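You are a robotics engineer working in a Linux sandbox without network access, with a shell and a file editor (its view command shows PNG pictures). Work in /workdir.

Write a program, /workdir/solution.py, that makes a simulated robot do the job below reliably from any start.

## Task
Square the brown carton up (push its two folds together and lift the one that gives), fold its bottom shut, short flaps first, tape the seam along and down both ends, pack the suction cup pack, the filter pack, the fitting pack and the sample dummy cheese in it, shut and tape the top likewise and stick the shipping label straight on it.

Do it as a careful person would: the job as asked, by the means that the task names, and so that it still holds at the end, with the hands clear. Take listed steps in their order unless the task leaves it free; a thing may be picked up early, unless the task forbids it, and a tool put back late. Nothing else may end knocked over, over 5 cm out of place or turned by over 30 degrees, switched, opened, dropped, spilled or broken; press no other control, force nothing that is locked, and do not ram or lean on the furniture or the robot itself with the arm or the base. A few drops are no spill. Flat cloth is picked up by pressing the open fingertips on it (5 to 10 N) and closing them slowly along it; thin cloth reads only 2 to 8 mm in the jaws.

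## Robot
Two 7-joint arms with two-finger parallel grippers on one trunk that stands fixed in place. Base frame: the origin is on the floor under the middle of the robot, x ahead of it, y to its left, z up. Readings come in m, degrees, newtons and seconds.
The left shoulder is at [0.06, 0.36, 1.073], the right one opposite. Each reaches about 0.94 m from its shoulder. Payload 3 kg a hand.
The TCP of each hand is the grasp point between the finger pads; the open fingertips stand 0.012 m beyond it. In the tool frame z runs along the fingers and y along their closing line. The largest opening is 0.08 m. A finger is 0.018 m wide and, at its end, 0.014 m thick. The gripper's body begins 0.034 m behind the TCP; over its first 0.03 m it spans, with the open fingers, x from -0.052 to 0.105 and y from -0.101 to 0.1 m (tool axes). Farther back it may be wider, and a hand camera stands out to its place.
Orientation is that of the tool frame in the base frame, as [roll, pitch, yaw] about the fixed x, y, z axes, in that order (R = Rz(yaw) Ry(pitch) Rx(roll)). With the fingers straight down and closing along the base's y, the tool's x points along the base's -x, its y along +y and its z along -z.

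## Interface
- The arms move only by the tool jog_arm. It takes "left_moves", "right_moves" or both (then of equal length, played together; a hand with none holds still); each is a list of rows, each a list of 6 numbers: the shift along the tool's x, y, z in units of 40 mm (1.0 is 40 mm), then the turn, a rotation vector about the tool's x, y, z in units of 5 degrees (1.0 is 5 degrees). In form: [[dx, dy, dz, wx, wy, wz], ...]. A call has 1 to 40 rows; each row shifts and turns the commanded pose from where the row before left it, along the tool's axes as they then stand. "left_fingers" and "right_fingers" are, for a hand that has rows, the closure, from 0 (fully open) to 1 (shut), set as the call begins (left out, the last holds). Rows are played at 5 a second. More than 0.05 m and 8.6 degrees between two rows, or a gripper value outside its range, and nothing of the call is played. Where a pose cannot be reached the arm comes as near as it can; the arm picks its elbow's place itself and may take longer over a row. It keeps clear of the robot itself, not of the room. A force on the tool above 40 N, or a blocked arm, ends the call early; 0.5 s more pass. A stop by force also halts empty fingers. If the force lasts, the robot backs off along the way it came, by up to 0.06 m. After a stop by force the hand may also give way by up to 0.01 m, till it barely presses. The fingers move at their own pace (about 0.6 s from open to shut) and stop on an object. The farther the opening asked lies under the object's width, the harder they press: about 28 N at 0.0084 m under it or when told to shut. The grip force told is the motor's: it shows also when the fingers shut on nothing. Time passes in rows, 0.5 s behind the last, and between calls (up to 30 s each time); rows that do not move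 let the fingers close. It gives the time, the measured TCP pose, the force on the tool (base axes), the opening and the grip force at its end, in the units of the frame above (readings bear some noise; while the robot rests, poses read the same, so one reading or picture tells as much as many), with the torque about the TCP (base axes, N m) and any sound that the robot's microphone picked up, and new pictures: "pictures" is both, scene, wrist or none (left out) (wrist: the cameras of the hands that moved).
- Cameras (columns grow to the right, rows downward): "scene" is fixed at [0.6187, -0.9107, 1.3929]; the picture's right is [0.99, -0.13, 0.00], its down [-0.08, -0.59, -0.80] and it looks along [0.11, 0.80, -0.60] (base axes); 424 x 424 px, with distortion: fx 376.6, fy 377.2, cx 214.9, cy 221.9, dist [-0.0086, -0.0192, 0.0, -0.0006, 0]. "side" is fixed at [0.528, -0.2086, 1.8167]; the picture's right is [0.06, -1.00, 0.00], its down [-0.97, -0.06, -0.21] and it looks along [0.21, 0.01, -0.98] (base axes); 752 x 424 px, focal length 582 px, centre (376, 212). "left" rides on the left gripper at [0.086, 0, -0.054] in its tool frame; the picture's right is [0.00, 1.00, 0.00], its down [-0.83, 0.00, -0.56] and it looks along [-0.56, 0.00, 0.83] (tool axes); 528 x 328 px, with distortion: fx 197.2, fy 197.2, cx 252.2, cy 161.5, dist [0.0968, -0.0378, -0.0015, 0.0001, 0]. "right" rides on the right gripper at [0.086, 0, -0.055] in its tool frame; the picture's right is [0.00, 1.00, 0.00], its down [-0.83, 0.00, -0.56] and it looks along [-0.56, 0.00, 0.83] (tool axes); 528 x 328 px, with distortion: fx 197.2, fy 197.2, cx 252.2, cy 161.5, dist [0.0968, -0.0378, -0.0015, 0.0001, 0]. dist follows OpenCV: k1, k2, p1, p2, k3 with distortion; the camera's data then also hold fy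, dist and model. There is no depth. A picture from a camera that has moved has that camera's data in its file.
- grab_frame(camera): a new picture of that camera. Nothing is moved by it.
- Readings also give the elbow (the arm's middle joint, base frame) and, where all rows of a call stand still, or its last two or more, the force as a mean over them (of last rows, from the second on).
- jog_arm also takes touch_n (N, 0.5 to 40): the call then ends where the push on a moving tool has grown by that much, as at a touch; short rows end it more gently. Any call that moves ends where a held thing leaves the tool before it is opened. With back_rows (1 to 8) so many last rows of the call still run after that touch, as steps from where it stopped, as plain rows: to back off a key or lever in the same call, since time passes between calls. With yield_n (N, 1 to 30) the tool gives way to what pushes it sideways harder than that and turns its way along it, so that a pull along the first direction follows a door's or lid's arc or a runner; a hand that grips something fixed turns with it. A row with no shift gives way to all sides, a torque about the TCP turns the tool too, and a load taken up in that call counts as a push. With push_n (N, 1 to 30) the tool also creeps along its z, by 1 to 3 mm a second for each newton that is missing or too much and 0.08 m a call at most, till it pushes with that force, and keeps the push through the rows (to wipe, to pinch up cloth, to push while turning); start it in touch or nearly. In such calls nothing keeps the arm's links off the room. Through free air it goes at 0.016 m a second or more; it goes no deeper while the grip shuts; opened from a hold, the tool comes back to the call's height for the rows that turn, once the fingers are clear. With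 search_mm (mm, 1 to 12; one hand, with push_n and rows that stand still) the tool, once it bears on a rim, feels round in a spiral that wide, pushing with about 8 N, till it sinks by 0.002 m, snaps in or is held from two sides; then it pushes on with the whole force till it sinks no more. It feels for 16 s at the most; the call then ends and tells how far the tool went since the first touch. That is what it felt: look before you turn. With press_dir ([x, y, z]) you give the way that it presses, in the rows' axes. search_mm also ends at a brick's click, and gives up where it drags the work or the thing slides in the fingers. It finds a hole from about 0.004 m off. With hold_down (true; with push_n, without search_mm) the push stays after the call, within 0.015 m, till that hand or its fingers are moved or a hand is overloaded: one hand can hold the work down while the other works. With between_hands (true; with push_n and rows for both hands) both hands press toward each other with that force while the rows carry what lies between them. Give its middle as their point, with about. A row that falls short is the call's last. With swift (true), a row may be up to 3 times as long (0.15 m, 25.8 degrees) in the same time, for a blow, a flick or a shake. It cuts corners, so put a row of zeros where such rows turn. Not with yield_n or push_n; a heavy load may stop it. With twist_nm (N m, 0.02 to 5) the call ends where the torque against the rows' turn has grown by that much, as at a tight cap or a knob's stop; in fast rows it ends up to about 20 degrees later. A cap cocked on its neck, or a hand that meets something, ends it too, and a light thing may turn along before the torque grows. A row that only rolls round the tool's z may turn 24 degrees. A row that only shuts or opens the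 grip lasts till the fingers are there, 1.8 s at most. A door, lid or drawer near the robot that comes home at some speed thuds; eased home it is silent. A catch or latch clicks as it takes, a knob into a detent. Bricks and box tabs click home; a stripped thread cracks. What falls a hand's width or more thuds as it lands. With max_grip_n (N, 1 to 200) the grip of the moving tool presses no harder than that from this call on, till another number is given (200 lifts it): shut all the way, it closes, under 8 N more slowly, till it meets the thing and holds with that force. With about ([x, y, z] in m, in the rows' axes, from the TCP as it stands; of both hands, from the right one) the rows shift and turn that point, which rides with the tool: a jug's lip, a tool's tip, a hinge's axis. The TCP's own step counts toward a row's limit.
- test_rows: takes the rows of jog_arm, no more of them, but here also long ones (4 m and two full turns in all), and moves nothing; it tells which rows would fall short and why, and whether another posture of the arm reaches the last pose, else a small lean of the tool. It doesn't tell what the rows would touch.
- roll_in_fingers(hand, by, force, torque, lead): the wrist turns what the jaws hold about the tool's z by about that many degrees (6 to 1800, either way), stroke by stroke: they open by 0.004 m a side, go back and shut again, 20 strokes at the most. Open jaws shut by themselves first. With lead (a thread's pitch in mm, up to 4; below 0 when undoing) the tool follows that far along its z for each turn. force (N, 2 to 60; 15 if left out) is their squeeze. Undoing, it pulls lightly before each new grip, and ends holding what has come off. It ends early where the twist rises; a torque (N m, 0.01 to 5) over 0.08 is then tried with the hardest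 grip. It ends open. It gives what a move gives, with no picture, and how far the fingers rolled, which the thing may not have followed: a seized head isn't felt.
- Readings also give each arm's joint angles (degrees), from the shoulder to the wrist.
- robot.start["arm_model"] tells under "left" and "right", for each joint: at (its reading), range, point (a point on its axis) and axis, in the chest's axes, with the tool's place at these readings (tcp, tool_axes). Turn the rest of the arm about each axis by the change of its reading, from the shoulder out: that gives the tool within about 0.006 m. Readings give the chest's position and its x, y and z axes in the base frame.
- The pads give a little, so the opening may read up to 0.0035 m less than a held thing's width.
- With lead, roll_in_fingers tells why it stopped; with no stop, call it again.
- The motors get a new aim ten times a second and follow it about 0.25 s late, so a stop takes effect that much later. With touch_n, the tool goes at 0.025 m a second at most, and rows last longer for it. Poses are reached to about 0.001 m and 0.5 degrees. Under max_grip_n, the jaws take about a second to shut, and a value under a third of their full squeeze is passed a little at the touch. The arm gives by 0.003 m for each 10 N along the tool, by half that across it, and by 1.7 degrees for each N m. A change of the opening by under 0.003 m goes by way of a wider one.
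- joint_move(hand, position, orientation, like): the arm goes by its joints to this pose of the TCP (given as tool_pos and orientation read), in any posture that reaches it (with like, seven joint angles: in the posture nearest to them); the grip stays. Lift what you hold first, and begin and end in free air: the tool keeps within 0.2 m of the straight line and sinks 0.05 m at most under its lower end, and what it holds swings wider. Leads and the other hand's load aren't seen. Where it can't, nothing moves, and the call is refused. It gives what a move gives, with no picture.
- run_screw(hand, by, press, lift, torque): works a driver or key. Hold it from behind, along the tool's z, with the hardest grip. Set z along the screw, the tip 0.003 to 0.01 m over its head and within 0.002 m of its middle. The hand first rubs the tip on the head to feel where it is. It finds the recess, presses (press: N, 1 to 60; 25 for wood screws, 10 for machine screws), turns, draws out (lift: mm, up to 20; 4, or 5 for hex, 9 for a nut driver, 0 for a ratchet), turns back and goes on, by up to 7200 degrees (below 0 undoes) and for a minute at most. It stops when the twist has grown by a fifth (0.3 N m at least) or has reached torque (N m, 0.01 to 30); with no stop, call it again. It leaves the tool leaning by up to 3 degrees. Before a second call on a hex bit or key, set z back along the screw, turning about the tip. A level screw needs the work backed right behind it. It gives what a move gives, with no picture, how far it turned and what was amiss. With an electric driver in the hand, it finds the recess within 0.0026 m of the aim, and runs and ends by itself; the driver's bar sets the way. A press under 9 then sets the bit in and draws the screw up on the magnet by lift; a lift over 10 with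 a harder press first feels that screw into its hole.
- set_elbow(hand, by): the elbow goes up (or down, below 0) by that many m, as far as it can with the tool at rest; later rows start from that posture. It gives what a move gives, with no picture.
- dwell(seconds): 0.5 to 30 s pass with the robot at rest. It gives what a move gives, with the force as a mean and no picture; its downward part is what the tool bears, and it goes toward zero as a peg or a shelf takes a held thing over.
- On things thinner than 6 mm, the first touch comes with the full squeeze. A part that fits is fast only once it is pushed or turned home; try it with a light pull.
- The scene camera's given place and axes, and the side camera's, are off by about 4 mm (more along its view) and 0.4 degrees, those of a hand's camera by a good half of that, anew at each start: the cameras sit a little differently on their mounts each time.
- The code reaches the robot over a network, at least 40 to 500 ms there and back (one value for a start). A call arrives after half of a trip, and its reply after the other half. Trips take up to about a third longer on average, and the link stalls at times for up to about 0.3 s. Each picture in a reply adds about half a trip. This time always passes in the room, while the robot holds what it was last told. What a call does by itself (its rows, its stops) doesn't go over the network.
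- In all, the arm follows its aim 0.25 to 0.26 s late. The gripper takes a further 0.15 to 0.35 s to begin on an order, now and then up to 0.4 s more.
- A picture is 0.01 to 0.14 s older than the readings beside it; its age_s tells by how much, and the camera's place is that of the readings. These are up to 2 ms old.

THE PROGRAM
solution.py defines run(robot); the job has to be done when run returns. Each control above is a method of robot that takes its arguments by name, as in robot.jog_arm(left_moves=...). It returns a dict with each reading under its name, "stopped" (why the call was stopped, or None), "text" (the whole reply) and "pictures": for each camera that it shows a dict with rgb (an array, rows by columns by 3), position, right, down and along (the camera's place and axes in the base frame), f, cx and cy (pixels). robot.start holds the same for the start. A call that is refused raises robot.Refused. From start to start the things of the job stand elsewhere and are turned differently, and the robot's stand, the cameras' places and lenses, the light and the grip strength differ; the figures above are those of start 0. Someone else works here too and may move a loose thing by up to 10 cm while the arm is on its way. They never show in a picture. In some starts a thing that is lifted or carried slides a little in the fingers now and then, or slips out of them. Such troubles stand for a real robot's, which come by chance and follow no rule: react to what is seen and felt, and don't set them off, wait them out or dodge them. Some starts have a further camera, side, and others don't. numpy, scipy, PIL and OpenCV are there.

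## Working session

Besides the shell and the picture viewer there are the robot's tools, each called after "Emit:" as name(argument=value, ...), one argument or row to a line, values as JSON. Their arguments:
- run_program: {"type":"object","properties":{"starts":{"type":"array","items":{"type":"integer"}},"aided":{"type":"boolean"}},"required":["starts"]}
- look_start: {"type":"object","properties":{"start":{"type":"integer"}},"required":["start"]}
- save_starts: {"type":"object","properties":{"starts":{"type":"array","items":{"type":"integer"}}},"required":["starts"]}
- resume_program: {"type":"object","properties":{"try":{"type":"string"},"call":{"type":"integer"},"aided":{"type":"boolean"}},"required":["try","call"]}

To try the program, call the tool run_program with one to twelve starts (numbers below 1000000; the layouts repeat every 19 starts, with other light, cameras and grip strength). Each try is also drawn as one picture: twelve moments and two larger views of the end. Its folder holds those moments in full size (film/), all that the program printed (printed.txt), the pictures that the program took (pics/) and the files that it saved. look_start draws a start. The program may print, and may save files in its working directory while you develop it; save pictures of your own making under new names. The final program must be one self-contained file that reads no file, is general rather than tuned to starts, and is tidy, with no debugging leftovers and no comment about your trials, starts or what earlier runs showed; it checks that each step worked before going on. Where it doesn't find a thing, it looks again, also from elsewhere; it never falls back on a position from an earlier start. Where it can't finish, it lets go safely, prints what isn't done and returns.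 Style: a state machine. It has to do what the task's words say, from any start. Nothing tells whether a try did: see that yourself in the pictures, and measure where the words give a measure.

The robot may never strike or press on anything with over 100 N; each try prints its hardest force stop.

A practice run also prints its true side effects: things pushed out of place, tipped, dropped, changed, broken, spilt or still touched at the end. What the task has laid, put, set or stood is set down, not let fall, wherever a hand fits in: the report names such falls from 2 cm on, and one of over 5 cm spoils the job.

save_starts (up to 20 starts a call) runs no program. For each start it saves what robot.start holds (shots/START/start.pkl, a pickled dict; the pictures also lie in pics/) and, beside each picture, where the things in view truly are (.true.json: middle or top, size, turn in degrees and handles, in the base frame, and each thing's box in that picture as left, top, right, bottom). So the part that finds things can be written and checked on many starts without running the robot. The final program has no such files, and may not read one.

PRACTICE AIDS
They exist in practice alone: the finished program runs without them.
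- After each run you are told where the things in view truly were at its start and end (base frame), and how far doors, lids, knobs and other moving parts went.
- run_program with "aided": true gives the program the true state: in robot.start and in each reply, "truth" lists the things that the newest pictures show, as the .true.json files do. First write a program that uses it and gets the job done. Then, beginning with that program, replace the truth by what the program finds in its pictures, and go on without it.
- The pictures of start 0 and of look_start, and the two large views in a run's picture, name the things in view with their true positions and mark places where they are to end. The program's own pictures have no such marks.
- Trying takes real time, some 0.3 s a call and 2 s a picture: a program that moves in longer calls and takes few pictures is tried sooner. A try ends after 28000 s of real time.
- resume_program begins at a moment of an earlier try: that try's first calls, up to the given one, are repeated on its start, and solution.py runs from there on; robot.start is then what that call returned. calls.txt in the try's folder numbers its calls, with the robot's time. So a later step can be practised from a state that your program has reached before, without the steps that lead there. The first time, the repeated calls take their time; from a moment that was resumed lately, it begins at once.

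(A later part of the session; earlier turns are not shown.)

```bash
cd /workdir && ls && wc -l src/*.py
```

```text
__pycache__
build.py
camu.py
e0.py
e1.py
exp_square.py
k1.py
kin.py
l.sh
layouts.py
lg.sh
lib0.py
mont.py
pics
runs
shots
solution.py
src
src_bak_0200
src_bak_0300
src_bak_0330
src_bak_2330
start0
v
vt.py
    48 src/dev0.py
   109 src/dev1.py
   268 src/p1_arms.py
   125 src/p2_shot.py
   240 src/p3_find.py
    61 src/p4_box.py
   327 src/p5_plan.py
   967 src/p6_job.py
    23 src/t1.py
  2168 total
```

```bash
cd /workdir && cat src/p3_find.py
```

```text
# ---------------------------------------------------------------- finding things that lie on the table

class Place(NamedTuple):
    """Where a thing lies: its middle on the table top and the heading of its long axis."""
    p: np.ndarray
    yaw: float
    score: float = 0.0

    @property
    def along(self):
        return heading(self.yaw)

    @property
    def across(self):
        return heading(self.yaw + 90)

    def at(self, a, b=0.0, h=0.0):
        return self.p + a * self.along + b * self.across + h * Z

    def outside(self, points, half):
        """How far these points are outside a rectangle with these half sides round the thing."""
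        d = np.asarray(points)[..., :2] - self.p[:2]
        a, b = np.abs(d @ self.along[:2]) - half[0], np.abs(d @ self.across[:2]) - half[1]
        return np.hypot(np.maximum(a, 0), np.maximum(b, 0)) + np.minimum(np.maximum(a, b), 0)


class Stencil:
    """Draws soft-edged shapes, in a thing's own axes, on a level grid."""

    def __init__(self, reach, pitch, yaw):
        grid = level_grid((0, 0, 0), (reach, reach), pitch)
        self.a, self.b, self.pitch = grid @ heading(yaw), grid @ heading(yaw + 90), pitch

    def box(self, half_a, half_b, a=0.0, b=0.0):
        inside = [np.clip(0.5 + (half - np.abs(d)) / self.pitch, 0, 1) for half, d in
                  ((half_a, self.a - a), (half_b, self.b - b))]
        return inside[0] * inside[1]

    def disc(self, radius):
        return np.clip(0.5 + (radius - np.hypot(self.a, self.b)) / self.pitch, 0, 1)


class Pattern(NamedTuple):
    """How a thing looks from above: draw gives (kind of pixel, weight, shape) for its parts."""
    height: float
    reach: float
    yaws: tuple
    least: float
    draw: object

    def _best(self, shot, centre, half, pitch, yaws):
        rim = round(self.reach / pitch) * pitch
        half = [round(h / pitch) * pitch for h in half]
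        grid, views, scores = level_grid(centre + self.height * Z, np.add(half, rim), pitch), {}, []
        for yaw in yaws:
            kernels = {}
            for kind, weight, shape in self.draw(Stencil(self.reach, pitch, yaw)):
                kernels[kind] = kernels.get(kind, 0) + weight * shape / shape.sum()
            for kind in kernels.keys() - views.keys():
                views[kind] = shot.sample(shot.map(kind), grid)
            score = sum(cv2.matchTemplate(views[kind], kernel.astype(np.float32), cv2.TM_CCORR)
                        for kind, kernel in kernels.items())
            _, top, _, (column, row) = cv2.minMaxLoc(score)
            scores.append(Place(centre + (column * pitch - half[0]) * X + (row * pitch - half[1]) * Y, yaw, top))
        return max(scores, key=lambda place: place.score)

    def find(self, shots, centre, half, yaws=None):
        """The best match in these pictures within half (x, y) of centre, or None."""
        first, last, step = yaws or self.yaws
        coarse = [(self._best(shot, centre, half, 0.003, np.arange(first, last + 1e-6, step)), shot) for shot in shots]
        place, shot = max(coarse, key=lambda pair: pair[0].score)
        spread = np.linspace(-step, step, 13) if last > first else [0]
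        place = self._best(shot, place.p, (0.007, 0.007), 0.001, place.yaw + np.array(spread))
        return place if place.score >= self.least else None


class Item:
    """A thing to pack. For that it is held depth below its top and aside of its middle."""

    def __init__(self, name, size, depth, aside, draw):
        self.name, self.depth, self.aside = name, depth, aside
        self.size = self.upright = size
        self.pattern = Pattern(size[2], *((0.042, (0, 0, 1)) if self.round else (0.075, (0, 170, 10))), 0.42, draw)

    @property
    def half(self):
        return self.size[0] / 2, self.size[1] / 2

    @property
    def spans(self):
        return [(-half, half) for half in self.half]

    @property
    def round(self):
        return self.size[0] == self.size[1]

    @property
    def on_end(self):
        return self.size[2] > self.size[0]

    def find(self, shots, centre, half):
        """Its place within half (x, y) of centre, or None. Its size becomes the one with which it lies there."""
        place = self.pattern.find(shots, centre, half)
        tumbled = (not place or place.score < 0.7) and self.find_tumbled(shots, centre, half)
        if place or tumbled:
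            place, self.size = tumbled or (place, self.upright)
        return place


class Cheese(Item):
    """A round, speckled thing with a blue sticker on its top."""

    def __init__(self, name):
        super().__init__(name, (0.05, 0.05, 0.036), 0.02, 0.0, draw_cheese)

    def find_tumbled(self, shots, centre, half):
        place = self.pattern._replace(height=0.028, least=0.72, draw=draw_bare_cheese).find(shots, centre, half)
        return place and (place, self.upright)

    def glimpsed(self, shot, points):
        return False


class Pack(Item):
    """A coloured box with a white label on its top."""

    def __init__(self, name, size, tint, depth):
        super().__init__(name, size, depth, 0.006, partial(draw_pack, size, tint))
        self.tint = tint

    def find_tumbled(self, shots, centre, half):
        """The place and the size, whichever face is up, that best fit the outline of a patch of its colour."""
        ways = np.array([heading(k)[:2] for k in range(0, 360, 10)]).T
        length, width, height = self.upright
        fits = []
        for shot in shots:
            patches = cv2.findContours((shot.map(self.tint) > 0.6).astype(np.uint8), cv2.RETR_EXTERNAL, 1)[0]
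            for seen in [(patch[:, 0] @ ways).max(axis=0) + 0.8 for patch in patches if cv2.contourArea(patch) > 500]:
                def misfit(guess, size):
                    place = Place(centre + (*guess[:2], 0), guess[2])
                    corners = [place.at(*np.multiply(size, k)) for k in product((-0.5, 0.5), (-0.5, 0.5), (0, 1))]
                    return ((shot.pixels(corners) @ ways).max(axis=0) - seen) / np.mean(seen)

                for size, yaw in product((self.upright, (length, height, width), (width, height, length)), (0, 60, 120)):
                    fit = least_squares(misfit, (0, 0, yaw), x_scale=(0.001, 0.001, 2), args=(size,), max_nfev=20)
                    if np.all(np.abs(fit.x[:2]) < half):
                        fits.append((np.sqrt(np.mean(fit.fun ** 2)), Place(centre + (*fit.x[:2], 0), fit.x[2]), size))
        error, place, size = min(fits, key=lambda fit: fit[0], default=(1, None, None))
        return (place, size) if error < 0.07 else None

    def glimpsed(self, shot, points):
        """Whether its colour shows at some of these points."""
        return shot.sample(shot.map(self.tint), points).mean() > 0.02


def draw_pack(size, tint, s):
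    label = s.box(0.45 * size[0], 0.29 * size[1])
    border = s.box(size[0] / 2, size[1] / 2) - label
    around = s.box(size[0] / 2 + 0.03, size[1] / 2 + 0.03) - s.box(size[0] / 2 + 0.02, size[1] / 2 + 0.02)
    return [(tint, 0.5, border), ("plain", -0.5, border), ("plain", 0.5, label), (tint, -0.5, label),
            ("wood", -0.15, label), ("plain", -0.2, around)]


def draw_bare_cheese(s):
    rind, around = s.disc(0.02), s.disc(0.042) - s.disc(0.032)
    return [("plain", 1.0, rind), ("plain", -0.8, around), *((tint, -1.0, s.disc(0.025)) for tint in ("green", "blue", "orange"))]


def draw_cheese(s):
    sticker, rind = s.disc(0.015), s.disc(0.021) - s.disc(0.015)
    return [("blue", 0.55, sticker), ("blue", -0.5, rind), ("plain", 0.45, rind),
            ("blue", -0.8, s.disc(0.04) - s.disc(0.024))]


def draw_flat_carton(s):
    slots = s.box(0.003, 0.037, -0.0305, 0.085) + s.box(0.003, 0.037, -0.0305, -0.085)
    lettering = s.box(0.076, 0.008, 0.0745, 0.008)
    sheet = s.box(0.17, 0.115)
    return [("line", 1.0, slots), ("line", 1.0, lettering), ("line", -2.0, sheet), ("wood", 0.3, sheet),
            ("line", -0.5, s.box(0.003, 0.035, -0.0305))]


def draw_label(s):
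    paper = s.box(0.057, 0.038)
    margin, around = paper - s.box(0.049, 0.032), s.box(0.065, 0.046) - paper
    return [("white", 0.2, paper), ("white", 0.5, margin), ("white", -0.6, around)]


def draw_label_on_feeder(s):
    return draw_label(s) + [("black", 0.3, s.box(0.047, 0.052, 0.02) - s.box(0.047, 0.04, 0.02))]


def draw_label_end(s):
    paper = s.box(0.028, 0.038)
    margin, around = paper - s.box(0.028, 0.031, -0.007), s.box(0.032, 0.046, 0.004) - paper
    return [("white", 0.2, paper), ("white", 0.5, margin), ("white", -0.6, around)]


def draw_hub(s):
    hub, roll = s.disc(0.037), s.disc(0.053) - s.disc(0.039)
    return [("blue", 0.55, hub), ("blue", -0.5, roll), ("orange", 0.45, roll)]


def draw_handle(s):
    handle = s.box(0.058, 0.012)
    return [("blue", 1.0, handle), ("blue", -0.8, s.box(0.07, 0.03, -0.012) - s.box(0.06, 0.012, -0.002))]


ITEMS = (Pack("suction cup pack", (0.075, 0.046, 0.036), "green", 0.01),
         Pack("filter pack", (0.062, 0.042, 0.040), "blue", 0.011),
         Pack("fitting pack", (0.070, 0.044, 0.028), "orange", 0.015),
         Cheese("sample dummy cheese"))
FLAT_CARTON = Pattern(0.011, 0.21, (-170, -10, 4), 0.98, draw_flat_carton)
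LABEL = Pattern(0.075, 0.09, (-80, 80, 8), 0.5, draw_label_on_feeder)
LABEL_END = Pattern(0.008, 0.065, (-32, 32, 4), 0.33, draw_label_end)
STUCK_LABEL = Pattern(0.003, 0.085, (-90, 84, 6), 0.35, draw_label)
HUB = Pattern(0.056, 0.055, (0, 0, 1), 0.45, draw_hub)
HANDLE = Pattern(0.04, 0.09, (-60, 60, 6), 0.4, draw_handle)


def find_gun(shots, centre, half):
    """The tape gun: the middle of its handle and the heading from there to its head."""
    hub = HUB.find(shots, centre, half)
    handle = hub and HANDLE.find(shots, hub.p - 0.11 * X, (0.06, 0.11))
    if not handle or abs(norm(hub.p - handle.p) - 0.13) > 0.025:
        return None
    gun = Place(hub.p, azimuth(hub.p - handle.p) - 12)
    return Place(gun.at(-0.128, -0.027), gun.yaw, hub.score)


def find_roller(shot, expected, across):
    """How far to the left of its expected place the taped roller hangs, seen from along the seam; or None."""
    steps = 0.001 * np.arange(-100, 101)
    grid = expected + steps[None, :, None] * across + steps[60:140, None, None] * Z
    kernel = np.full((32, 76), -1.0, np.float32)
    kernel[10:, 14:-14] = 1
    match = cv2.matchTemplate(shot.sample(shot.map("orange"), grid), kernel / kernel.clip(0).sum(), cv2.TM_CCORR)
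    _, score, _, (column, _) = cv2.minMaxLoc(match)
    return steps[column + 38] - 0.0005 if score > 0.45 else None
```

```bash
cd /workdir && sed -n 1,480p src/p6_job.py
```

```text
# ---------------------------------------------------------------- poses at the carton and with the tape gun
# A standing carton is a Place at the height of its long flaps' hinges, heading along its seam.

def resting(hand, beside=-0.2):
    """Where an idle hand waits while the other one works at y = beside."""
    out = max(0.18 if hand == "left" else 0.6, SIDE[hand] * beside + 0.38)
    return pointing(np.array([0.66, SIDE[hand] * out, 1.07]), X, 105)


def on_flap(hinge, inward, fold, r, way, dip, face=1):
    """Fingertips on a flap's outer (1) or inner (-1) face, r from its hinge, when it is folded in by fold."""
    normal = face * (Z * sin(fold) - inward * cos(fold))
    pose = pointing(hinge + r * (inward * sin(fold) + Z * cos(fold)), way, dip)
    return pose.shifted(normal * (0.002 + 0.009 * abs(normal @ pose.R[:, 0])))


def on_long_flap(box, hand, a, fold, r, dip, face=1):
    inward = -SIDE[hand] * box.across
    return on_flap(box.at(a, SIDE[hand] * 0.076), inward, fold, r, inward, dip, face)


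def long_flap_way(box, hand):
    """The poses in which a hand folds its long flap in from outside."""
    stages = [(-66, 0.056, 48), (-40, 0.056, 44), (-20, 0.056, 40), (0, 0.056, 38), (20, 0.053, 38),
              (40, 0.052, 38), (60, 0.05, 38), (75, 0.05, 38), (90, 0.05, 38)]
    return [on_long_flap(box, hand, 0.02 if hand == "left" else 0.04, *stage) for stage in stages]


def on_short_flap(box, hand, fold, r):
    """The left hand works on the near short flap and the right one on the far one."""
    inward, dip = SIDE[hand] * box.along, 45 if hand == "left" else 90
    return on_flap(box.at(-SIDE[hand] * 0.103, 0, -0.004), inward, fold, r, box.along, dip)


def on_wall(box, hand, half, dip, roll=0.0):
    """Open fingertips on the middle of a long wall, the carton being rolled about the line between the hands."""
    middle, inward = box.at(0, 0, -0.047), -SIDE[hand] * box.across
    pose = pointing(middle - inward * (half + 0.009 * abs(sin(dip))), inward, dip)
    return pose.turned(rot(box.across, roll), middle)


def on_label(box, hand, a, h):
    """Fingertips over the label's place on the shut carton; the left hand leans to get that far."""
    pose = pointing(box.at(a, LABEL_ASIDE, h), -box.along, 75)
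    return pose if hand == "right" else pose.turned(rot(box.along, -25), pose.tip).up(0.005)


def on_handle(middle, to_head, side, tilt):
    """The hand on the gun's handle, coming from that side of the gun and tilted toward its head."""
    return Pose(middle + 0.026 * to_head, frame(to_head * sin(tilt) - side * cos(tilt), -to_head))


def on_gun(roller, way, lean, tilt, length):
    """The hand that holds the gun's roller at this place, the gun leaning ahead in the way it is drawn."""
    to_head, to_roll = -Z * cos(lean) - way * sin(lean), Z * sin(lean) - way * cos(lean)
    return on_handle(roller - length * to_head + 0.033 * to_roll, to_head, np.cross(to_head, to_roll), tilt)


# ---------------------------------------------------------------- the job

class Job:
    """The state machine. Each state does one step, checks it and returns the next state."""

    TABLE_GUESS = 0.74
    WIDTH, FLOOR = 0.153, 0.008
    GUN_WEIGHT = 4.0
    ROLLER_PUSH = 6.0
    TAPE_LEG = {False: 0.048, True: 0.043}
    RIM = {False: 0.172, True: 0.098}
    # After a setback in a state: the state to go on with, how often, and the hands that let go for it.
    RETRIES = {"survey": ("survey", 1, HANDS), "clear_room": ("clear_room", 6, HANDS),
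               "lay_straight": ("lay_straight", 3, HANDS), "square_up": ("lay_straight", 3, HANDS),
               "true_up": ("true_up", 3, HANDS), "spread_flaps": ("see_again", 3, HANDS),
               "fold_short_flaps": ("see_again", 3, HANDS), "fold_left_flap": ("see_again", 3, HANDS),
               "fold_right_flap": ("fold_right_flap", 3, ["right"]), "hold_flaps": ("hold_flaps", 3, ["left"]),
               "take_gun": ("take_gun", 5, ["right"]), "aim_gun": ("return_gun", 3, []),
               "tape_far_half": ("shift_hold", 2, []), "shift_hold": ("tape_near_half", 2, []),
               "tape_near_half": ("cut_tape", 2, []),
               "cut_tape": ("cut_tape", 4, []), "return_gun": ("return_gun", 4, []),
               "check_tape": ("hold_flaps", 2, HANDS), "turn_over": ("see_again", 2, HANDS),
               "pack": ("check_packed", 8, HANDS), "check_packed": ("check_packed", 2, HANDS), "take_label": ("take_label", 3, HANDS),
               "lay_label": ("take_label", 2, HANDS), "press_label": ("check_label", 1, HANDS)}

    def __init__(self, robot):
        self.robot, self.arms = robot, Arms(robot)
        self.table, self.mount, self.wood = self.TABLE_GUESS, {}, {}
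        self.cruise = 1.08
        self.site = self.spot = self.sheet_spot = self.lying = None
        self.box, self.skew, self.flaps, self.upright = None, 0.0, "up", False
        self.gun_home, self.gun_tilt, self.gun_length, self.roller_height = None, 0.0, 0.0, 0.0
        self.load, self.labeller, self.dragged, self.packed = None, None, None, []
        self.tries, self.setbacks = Counter(), Counter()
        self.undone = dict.fromkeys(["square the carton up", "shut and tape its bottom",
                                     *("pack the " + item.name for item in ITEMS),
                                     "shut and tape its top", "stick the label on"])

    def run(self):
        state = self.survey
        while state:
            self.tries[state.__name__] += 1
            try:
                state = state()
            except Exception as setback:
                print(f"{state.__name__}: {setback}")
                state = self.recover(state.__name__)
        print("Not done: " + "; ".join(self.undone) if self.undone else "The job is done.")

    def done(self, step):
        self.undone.pop(step, None)

    # ------------------------------------------------------------ after a setback

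    def recover(self, name):
        """Frees the hands and gives the state to go on with, or None to give up."""
        self.setbacks[name] += 1
        following, limit, hands = self.RETRIES.get(name, (None, 0, HANDS))
        go_on = self.setbacks[name] <= limit
        for hand in reversed(hands if go_on else HANDS):
            for step in (self.put_back, self.open_and_rise, self.stand_by):
                try:
                    self.arms.true_up(hand)
                    step(hand)
                except (Setback, self.robot.Refused) as setback:
                    print(f"while letting go: {setback}")
        return getattr(self, following) if go_on else None

    def holds(self, hand):
        return bool(self.load) and self.load.hand == hand and self.arms.width(hand) > 0.6 * self.load.width

    def put_back(self, hand):
        """Sets down what the hand still holds: where it came from or, if it is the carton, straight below."""
        arms, pose = self.arms, self.arms.aim[hand]
        if self.holds(hand) and self.load.pose is None:
            arms.go(hand, pose.up(-0.05), touch_n=2.5, step=0.004)
        elif self.holds(hand):
            if norm((pose.p - self.load.pose.p)[:2]) > 0.02:
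                arms.go(hand, arms.within_reach(hand, pose.up(0.1)))
                self.travel(**{hand: self.load.pose.up(0.04)})
            self.set_down(self.load)
        if self.load and self.load.hand == hand:
            self.load = None

    def open_and_rise(self, hand):
        arms, pose = self.arms, self.arms.aim[hand]
        arms.grip(hand, max(1 - (arms.width(hand) + 0.02) / OPENING, 0))
        if pose.p[2] < self.cruise:
            arms.go(hand, arms.within_reach(hand, pose.shifted(0.015 * Z - 0.04 * pose.R[:, 2])), step=0.015)

    def see_again(self):
        """Looks for the carton anew and takes the work on its flaps up where it broke off."""
        self.see_box()
        return {"up": self.spread_flaps, "taped": self.turn_over}.get(self.flaps, self.fold_short_flaps)

    # ------------------------------------------------------------ moving about and looking

    def travel(self, lf=None, rf=None, **goals):
        """Takes hands up, across above everything on the table and down to these poses."""
        arms, ways = self.arms, {}
        for hand, goal in goals.items():
            over = [pose.at_height(max(pose.p[2], self.cruise)) for pose in (arms.aim[hand], goal)]
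            ways[hand] = [arms.within_reach(hand, pose) for pose in over] + [goal]
        arms.move(**ways, lf=lf, rf=rf, step=0.046, turn=8.1)
        arms.true_up(*goals)

    def stand_by(self, *hands, beside=-0.2):
        """Takes idle hands aside, well clear of work at y = beside, and out of a wound posture."""
        arms, goals = self.arms, {}
        for hand in hands:
            here, rest = arms.aim[hand].p, resting(hand, beside)
            if here[2] < rest.p[2] - 0.01 or SIDE[hand] * (rest.p[1] - here[1]) > 0.02:
                goals[hand] = rest
        stuck = False
        try:
            if goals:
                self.travel(**goals)
        except Setback:
            stuck = True
            if any(arms.pose(hand).p[2] < self.cruise - 0.02 for hand in goals):
                raise
        for hand in hands:
            if arms.wound(hand) or stuck and hand in goals:
                arms.swing_to(hand, resting(hand, beside))

    def reach_in(self, force=6, **goals):
        """The last bit of an approach, which nothing may stop."""
        stopped = self.arms.move(**goals, touch_n=force, step=0.005)
        if stopped and max(norm(self.arms.pose(hand).p - goal.p) for hand, goal in goals.items()) > 0.004:
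            raise Setback("a hand met something on its way in")

    def look(self, hand):
        """A picture from a hand's camera. The first one, with the fingers open, also calibrates it."""
        picture, tool = self.robot.grab_frame(camera=hand)["pictures"][hand], self.arms.pose(hand)
        if hand not in self.mount:
            self.mount[hand] = Shot(picture, tool).find_mount(Shot(self.robot.start["pictures"][hand], tool))
            self.wood[hand] = Shot(picture, tool).wood(self.table)
        return Shot(picture, tool, self.mount[hand]).balance(self.wood[hand])

    def look_from(self, hand, x, y, z=1.07, way=X):
        pose = self.arms.within_reach(hand, pointing(np.array([x, y, z]), way, 105))
        self.travel(**{hand: pose, hand[0] + "f": 0})
        return self.look(hand)

    def search(self, name, find, views, shots=()):
        """What find sees in these pictures, or else from one of these views (hand, x, y)."""
        found = find(shots) if shots else None
        for hand, x, y in views:
            if found is None:
                self.stand_by(OTHER[hand], beside=y)
                found = find([self.look_from(hand, x, y)])
        if found is None:
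            raise Setback(f"the {name} is not to be seen")
        return found

    def on_table(self, x, y):
        return np.array([x, y, self.table])

    def see_item(self, item, shots=()):
        return self.search(item.name, lambda s: item.find(s, self.on_table(0.72, 0.05), (0.22, 0.33)),
                           [("left", 0.66, 0.16), ("left", 0.74, 0.05), ("right", 0.7, -0.1), ("left", 0.6, 0.28),
                            ("right", 0.66, -0.35)], shots)

    def see_sheet(self, shots=()):
        return self.search("flat carton", lambda s: FLAT_CARTON.find(s, self.on_table(0.72, -0.3), (0.16, 0.2)),
                           [("right", 0.66, -0.28), ("right", 0.72, -0.36), ("right", 0.6, -0.2)], shots)

    def see_gun(self):
        """The right hand looks for the tape gun, first where it lay last. The left hand may be holding flaps."""
        views = [(*self.site.gun.at(0.05)[:2], self.table + 0.24), (0.66, -0.6), (0.72, -0.52), (0.68, -0.72)]
        for view in views:
            gun = find_gun([self.look_from("right", *view)], self.on_table(0.78, -0.58), (0.22, 0.28))
            if gun:
                return gun
        raise Setback("the tape gun is not to be seen")

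    def see_label(self, shots=()):
        return self.search("label", lambda s: LABEL.find(s, self.on_table(0.88, 0.05), (0.13, 0.25)),
                           [("left", 0.74, 0.1), ("right", 0.74, -0.1), ("left", 0.74, 0.22)], shots)

    def locate_box(self, shot):
        """Takes the standing carton's place from this picture, looking farther afield if it isn't plain nearby."""
        for reach, least in ((0.03 if self.flaps == "up" else 0.018, 0.46), (0.11, 0.4)):
            box, skew = find_box(shot, self.box, self.skew, self.flaps, reach)
            if box.score > least:
                self.box, self.skew = box, skew
                return True
        return False

    def see_box(self, way=X):
        """Looks down at the standing carton and gives the picture."""
        self.stand_by("left", beside=self.box.p[1])
        for aside, above in ((0.0, 0.17), (-0.05, 0.22)):
            shot = self.look_from("right", *self.box.at(0, aside, above), way)
            if self.locate_box(shot):
                return shot
        raise Setback("the carton is not to be seen")

    # ------------------------------------------------------------ making room

    def survey(self):
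        arms = self.arms
        arms.move(**{hand: arms.aim[hand].at_height(self.cruise) for hand in HANDS}, lf=0, rf=0)
        for hand in reversed(HANDS):
            arms.swing_to(hand, resting(hand))
        right, left = self.look("right"), self.look("left")
        middle = self.look_from("right", 0.66, -0.25)
        self.feel_table(self.see_sheet([middle]))
        items = {item: self.see_item(item, [left, middle]) for item in ITEMS}
        gun = self.search("tape gun", lambda shots: find_gun(shots, self.on_table(0.78, -0.6), (0.2, 0.24)),
                          [("right", 0.72, -0.52), ("right", 0.68, -0.72)], [right])
        self.site = Site(arms, self.table, [left, middle, right], items, self.see_sheet([middle]), gun,
                         self.see_label([left, middle]))
        self.spot, self.sheet_spot = self.site.work_spot(), self.site.squaring_spot()
        self.cruise = self.table + 0.2
        return self.clear_room

    def feel_table(self, sheet):
        """Finds the table's height by touching the flat carton."""
        pose = pointing(sheet.at(0, 0, 0.013), sheet.across, 90)
        self.travel(right=self.arms.within_reach("right", pose.up(0.03)))
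        if not self.arms.go("right", self.arms.aim["right"].up(-0.06), touch_n=3, step=0.005):
            raise Setback("the table is not to be felt")
        self.table = self.arms.pose("right").tip[2] - 0.013
        self.arms.go("right", self.arms.aim["right"].up(0.1))

    def clear_room(self):
        """Moves one item that is in the way of the carton, or that the carton would shut in."""
        site = self.site
        sweep = [block(place, (-0.19, 0.19), (-0.134, 0.134), 2) for place in site.slide_route(self.sheet_spot)[1:]]
        zone = site.work_zone(self.spot, self.sheet_spot) + sweep
        in_way = [item for item, place in site.items.items()
                  if min(solid.gap(footprint(place, *item.spans)).min() for solid in zone) < -0.004]
        shut_in = [item for item in ITEMS
                   if item not in in_way and self.tries[item.name] < 2 and site.shut_in(item, self.spot)]
        plans = (lambda item: site.carry(item, self.spot, zone + site.sheet(), site.sheet(), False),
                 lambda item: site.slide(item, site.sheet(), site.sheet(), item in in_way))
        for plan in plans if self.tries["clear_room"] < 16 else ():
            for item in in_way + shut_in:
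                move = plan(item)
                if move:
                    self.shift_item(item, *move, site.sheet())
                    return self.clear_room
        if in_way:
            raise Setback(f"the {in_way[0].name} can't be moved out of the way")
        return self.lay_straight

    def hover(self, item, grip):
        """Looks at an item from just above a grip. Gives the grip put right, or None if the item has moved."""
        hand, old, size = grip.hand, self.site.items[item], item.size
        self.stand_by(OTHER[hand], beside=grip.pose.p[1])
        self.travel(**{hand: grip.pose.up(0.09), hand[0] + "f": 0})
        new = self.site.items[item] = item.find([self.look(hand)], old.p, (0.13, 0.13)) or self.see_item(item)
        if norm(new.p - old.p) > 0.012 or abs(wrap(new.yaw - old.yaw, 180)) > 10 or item.size != size:
            return None
        return grip.moved(old, new)

    def pick(self, grip):
        arms, hand = self.arms, grip.hand
        self.travel_down(hand, grip.pose, grip.closure)
        self.reach_in(**{hand: grip.pose})
        self.load = grip
        arms.grip(hand, 1)
        self.check_grip()
        arms.go(hand, grip.pose.up(LIFT), step=0.015)
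        self.check_grip()

    def travel_down(self, hand, pose, closure):
        self.arms.go(hand, [self.arms.within_reach(hand, pose.up(0.09)), pose.up(0.032)], closure, step=0.015)

    def check_grip(self):
        hand, _, width = self.load
        if not -0.006 < self.arms.width(hand) - width < 0.004:
            raise Setback(f"the {hand} hand's jaws read {self.arms.width(hand):.3f} m instead of {width:.3f} m")

    def set_down(self, grip):
        """Lowers the load till the table bears it, and lets go."""
        self.arms.go(grip.hand, grip.pose.up(-0.008), touch_n=3, step=0.004)
        self.arms.grip(grip.hand, grip.closure)
        self.load = None

    def shift_item(self, item, grip, goal, solids):
        """Carries or slides an item to a new place and looks where it has come to lie."""
        arms, hand = self.arms, grip.hand
        end = grip.moved(self.site.items[item], goal)
        self.stand_by(OTHER[hand], beside=end.pose.p[1])
        grip = self.hover(item, grip)
        if grip is None:
            return
        if grip.width:
            low = self.site.low_way(item, grip, goal, solids)
            self.pick(grip)
            if low:
                arms.go(hand, [end.pose.up(LIFT), end.pose.up(0.016)], step=0.025)
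            else:
                self.travel(**{hand: end.pose.up(0.016)})
            self.load = end
            self.check_grip()
            self.set_down(end)
        else:
            self.travel_down(hand, grip.pose.up(-0.02), grip.closure)
            if not arms.go(hand, grip.pose.up(-0.025), touch_n=2, step=0.004):
                raise Setback(f"the {item.name} is not to be felt")
            arms.press(hand, 5)
            arms.press(hand, 5, to=arms.aim[hand].shifted(goal.p - self.site.items[item].p), step=0.006)
        self.tries[item.name] += 1
        self.site.items[item] = goal
        arms.go(hand, arms.within_reach(hand, arms.aim[hand].up(0.09)), step=0.02)
        arms.grip(hand, 0)
        self.site.items[item] = item.find([self.look(hand)], goal.p, (0.13, 0.13)) or self.see_item(item)

    # ------------------------------------------------------------ squaring the carton up

    def lay_straight(self):
        """Slides the flat carton under the fingertips to where both hands get at its folds."""
        arms, site, goal = self.arms, self.site, self.sheet_spot
        self.stand_by("left")
        sheet = site.carton = self.see_sheet([self.look_from("right", *site.carton.p[:2], self.table + 0.23)])
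        if norm(sheet.p - goal.p) < 0.014 and abs(sheet.yaw - goal.yaw) < min(2.5 + 0.5 * self.tries["lay_straight"], 6):
            return self.square_up
        if self.tries["lay_straight"] > 12:
            raise Setback("the flat carton doesn't come to lie straight")
        # The fingers slip on the card, so they turn ahead of it by as much as it lagged the last time.
        followed = np.clip((sheet.yaw - self.dragged[0]) / self.dragged[1], 0.35, 0.9) if self.dragged else 0.9
        turn = (goal.yaw - sheet.yaw) / followed
        self.dragged = (sheet.yaw, turn) if abs(turn) > 4 else None
        pose = pointing(sheet.at(0, 0, 0.013), sheet.across, 90)
        self.travel(right=pose.up(0.012))
        if not arms.go("right", pose.up(-0.008), touch_n=3, step=0.004):
            raise Setback("the flat carton is not to be felt")
        arms.press("right", 10)
        pose = arms.aim["right"]
        way = [pose.turned(rot(Z, (place.yaw - sheet.yaw) / followed), sheet.p).shifted(place.p - sheet.p)
               for place in site.slide_route(goal)]
        arms.press("right", 10, to=way, step=0.01, turn=2.5)
        arms.go("right", arms.aim["right"].up(0.05))
        site.carton = goal
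        return self.lay_straight

    def square_up(self):
        """Pushes the two folds together and lifts the right one, till the carton lies open on its front wall."""
        arms, sheet = self.arms, self.site.carton
        u = sheet.along

        def axes(lean):
            return pointing(sheet.p, u, 90 - lean).R

        left, right = Pose(sheet.at(-0.196, 0, 0.015), axes(0)), Pose(sheet.at(0.202, 0, 0.017), axes(-20))
        self.travel(left=left.up(0.025), right=right.up(0.025), lf=0.4, rf=0.4)
        self.reach_in(left=left, right=right)
        arms.press("right", 9, rows=14, toward=-u)
        left, right = arms.pose("left"), arms.pose("right")
        if abs((right.p - left.p) @ u - 0.3805) > 0.008:
            raise Setback("the fingers are not at the carton's folds")
        fold = at_height(left.p + 0.0095 * u, self.table + 0.005)
        offsets = left.R.T @ (left.p - fold), right.R.T @ (right.p - fold - 0.36 * u)

        def both(shear, lift, left_lean, right_lean, shift):
            """The carton opened by shear, standing on its lowest fold with its front wall raised by lift."""
            low = fold + (0.21 + shift) * u
            ends = low + 0.21 * (Z * sin(lift) - u * cos(lift)), low + 0.15 * (u * cos(shear - lift) + Z * sin(shear - lift))
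            squeeze = 0.0015 * unit(ends[1] - ends[0])
            return [Pose(end + side * squeeze + axes(lean) @ offset, axes(lean))
                    for end, side, lean, offset in zip(ends, (1, -1), (left_lean, -right_lean), offsets)]

        opening = [(10, 0, 0, 20), (20, 0, 0, 16), (30, 0, 0, 12), (40, 2, 3, 10), (50, 10, 10, 10), (60, 18, 16, 12),
                   (75, 28, 22, 15), (90, 35, 28, 18), (105, 38, 34, 18), (118, 40, 40, 18)]
        easing = [(105, 38, 36, 15), (95, 30, 32, 12), (86, 21, 29, 12), (78, 13, 27, 12), (72, 7, 25, 12)]
        steps = [both(*row, 0.001 * max(row[0] - 40, 0)) for row in opening] + [both(*row, 0.078) for row in easing]
        for part in (steps[:5], steps[5:]):
            arms.move(*zip(*part), step=0.008, turn=3)
            if part[0] is steps[0] and (arms.force("right") - arms.force("left")) @ u < 3:
                raise Setback("the carton has slipped from between the hands")
        left, right = steps[-1]
        arms.move(left=left.shifted(-0.012 * u), right=right.shifted(0.025 * u), step=0.004)
        self.cruise = self.table + 0.25
        self.lying = Place(at_height(fold + 0.183 * u, self.table), sheet.yaw)
        return self.stand_up

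    def stand_up(self):
        """Takes the opened carton by its upper bottom flap and stands it on its top flaps."""
        arms, lying = self.arms, self.lying
        u, v = lying.along, lying.across
        grip = Pose(lying.at(0.002, -0.107, 0.138), rot(Z, -22) @ frame(v, -u))
        self.travel(right=resting("right"), left=grip.shifted(-0.05 * v), lf=0.3)
        self.reach_in(left=grip)
        self.load = Grip("left", None, 0.003)
        arms.grip("left", 1)
        self.check_card("left")
        end = self.spot.at(-0.034, 0.068)
        way = [grip.up(0.015)]
        for f in np.linspace(0.1, 1, 10):
            tip, turn = 90 * min(f / 0.7, 1), max(f - 0.3, 0) / 0.7
            middle = grip.p + f * (end - grip.p)
            height = self.table + 0.231 * sin(tip) + 0.137 * cos(tip) + 0.015
            way.append(Pose(at_height(middle, height), rot(Z, -turn * lying.yaw) @ rot(-u, tip) @ grip.R))
        arms.go("left", way, step=0.015, turn=4)
        self.check_card("left")
        arms.go("left", way[-1].up(-0.022), touch_n=2.5, step=0.003)
        arms.grip("left", 0.5)
        self.load = None
        arms.go("left", arms.aim["left"].shifted(-0.05 * arms.aim["left"].R[:, 2]))
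        self.cruise = self.table + 0.31
        self.box, self.skew = Place(self.spot.at(0.015, 0, self.RIM[False]), 0.0), -27.0
        return self.true_up

    def check_card(self, hand):
        if not 0.0015 < self.arms.width(hand) < 0.0065:
            raise Setback(f"the {hand} hand doesn't hold a flap")

    def true_up(self):
        """Pinches both long flaps and shears the standing carton till it stays square, at its spot."""
        arms, spot = self.arms, self.spot
        self.see_box()
        box, shear = self.box, self.skew
        if abs(shear) < 3.5 and norm((box.p - spot.p)[:2]) < 0.012 and abs(box.yaw) < 4:
            self.done("square the carton up")
            return self.spread_flaps
        if self.tries["true_up"] > 7:
            raise Setback("the carton doesn't stay square")
```

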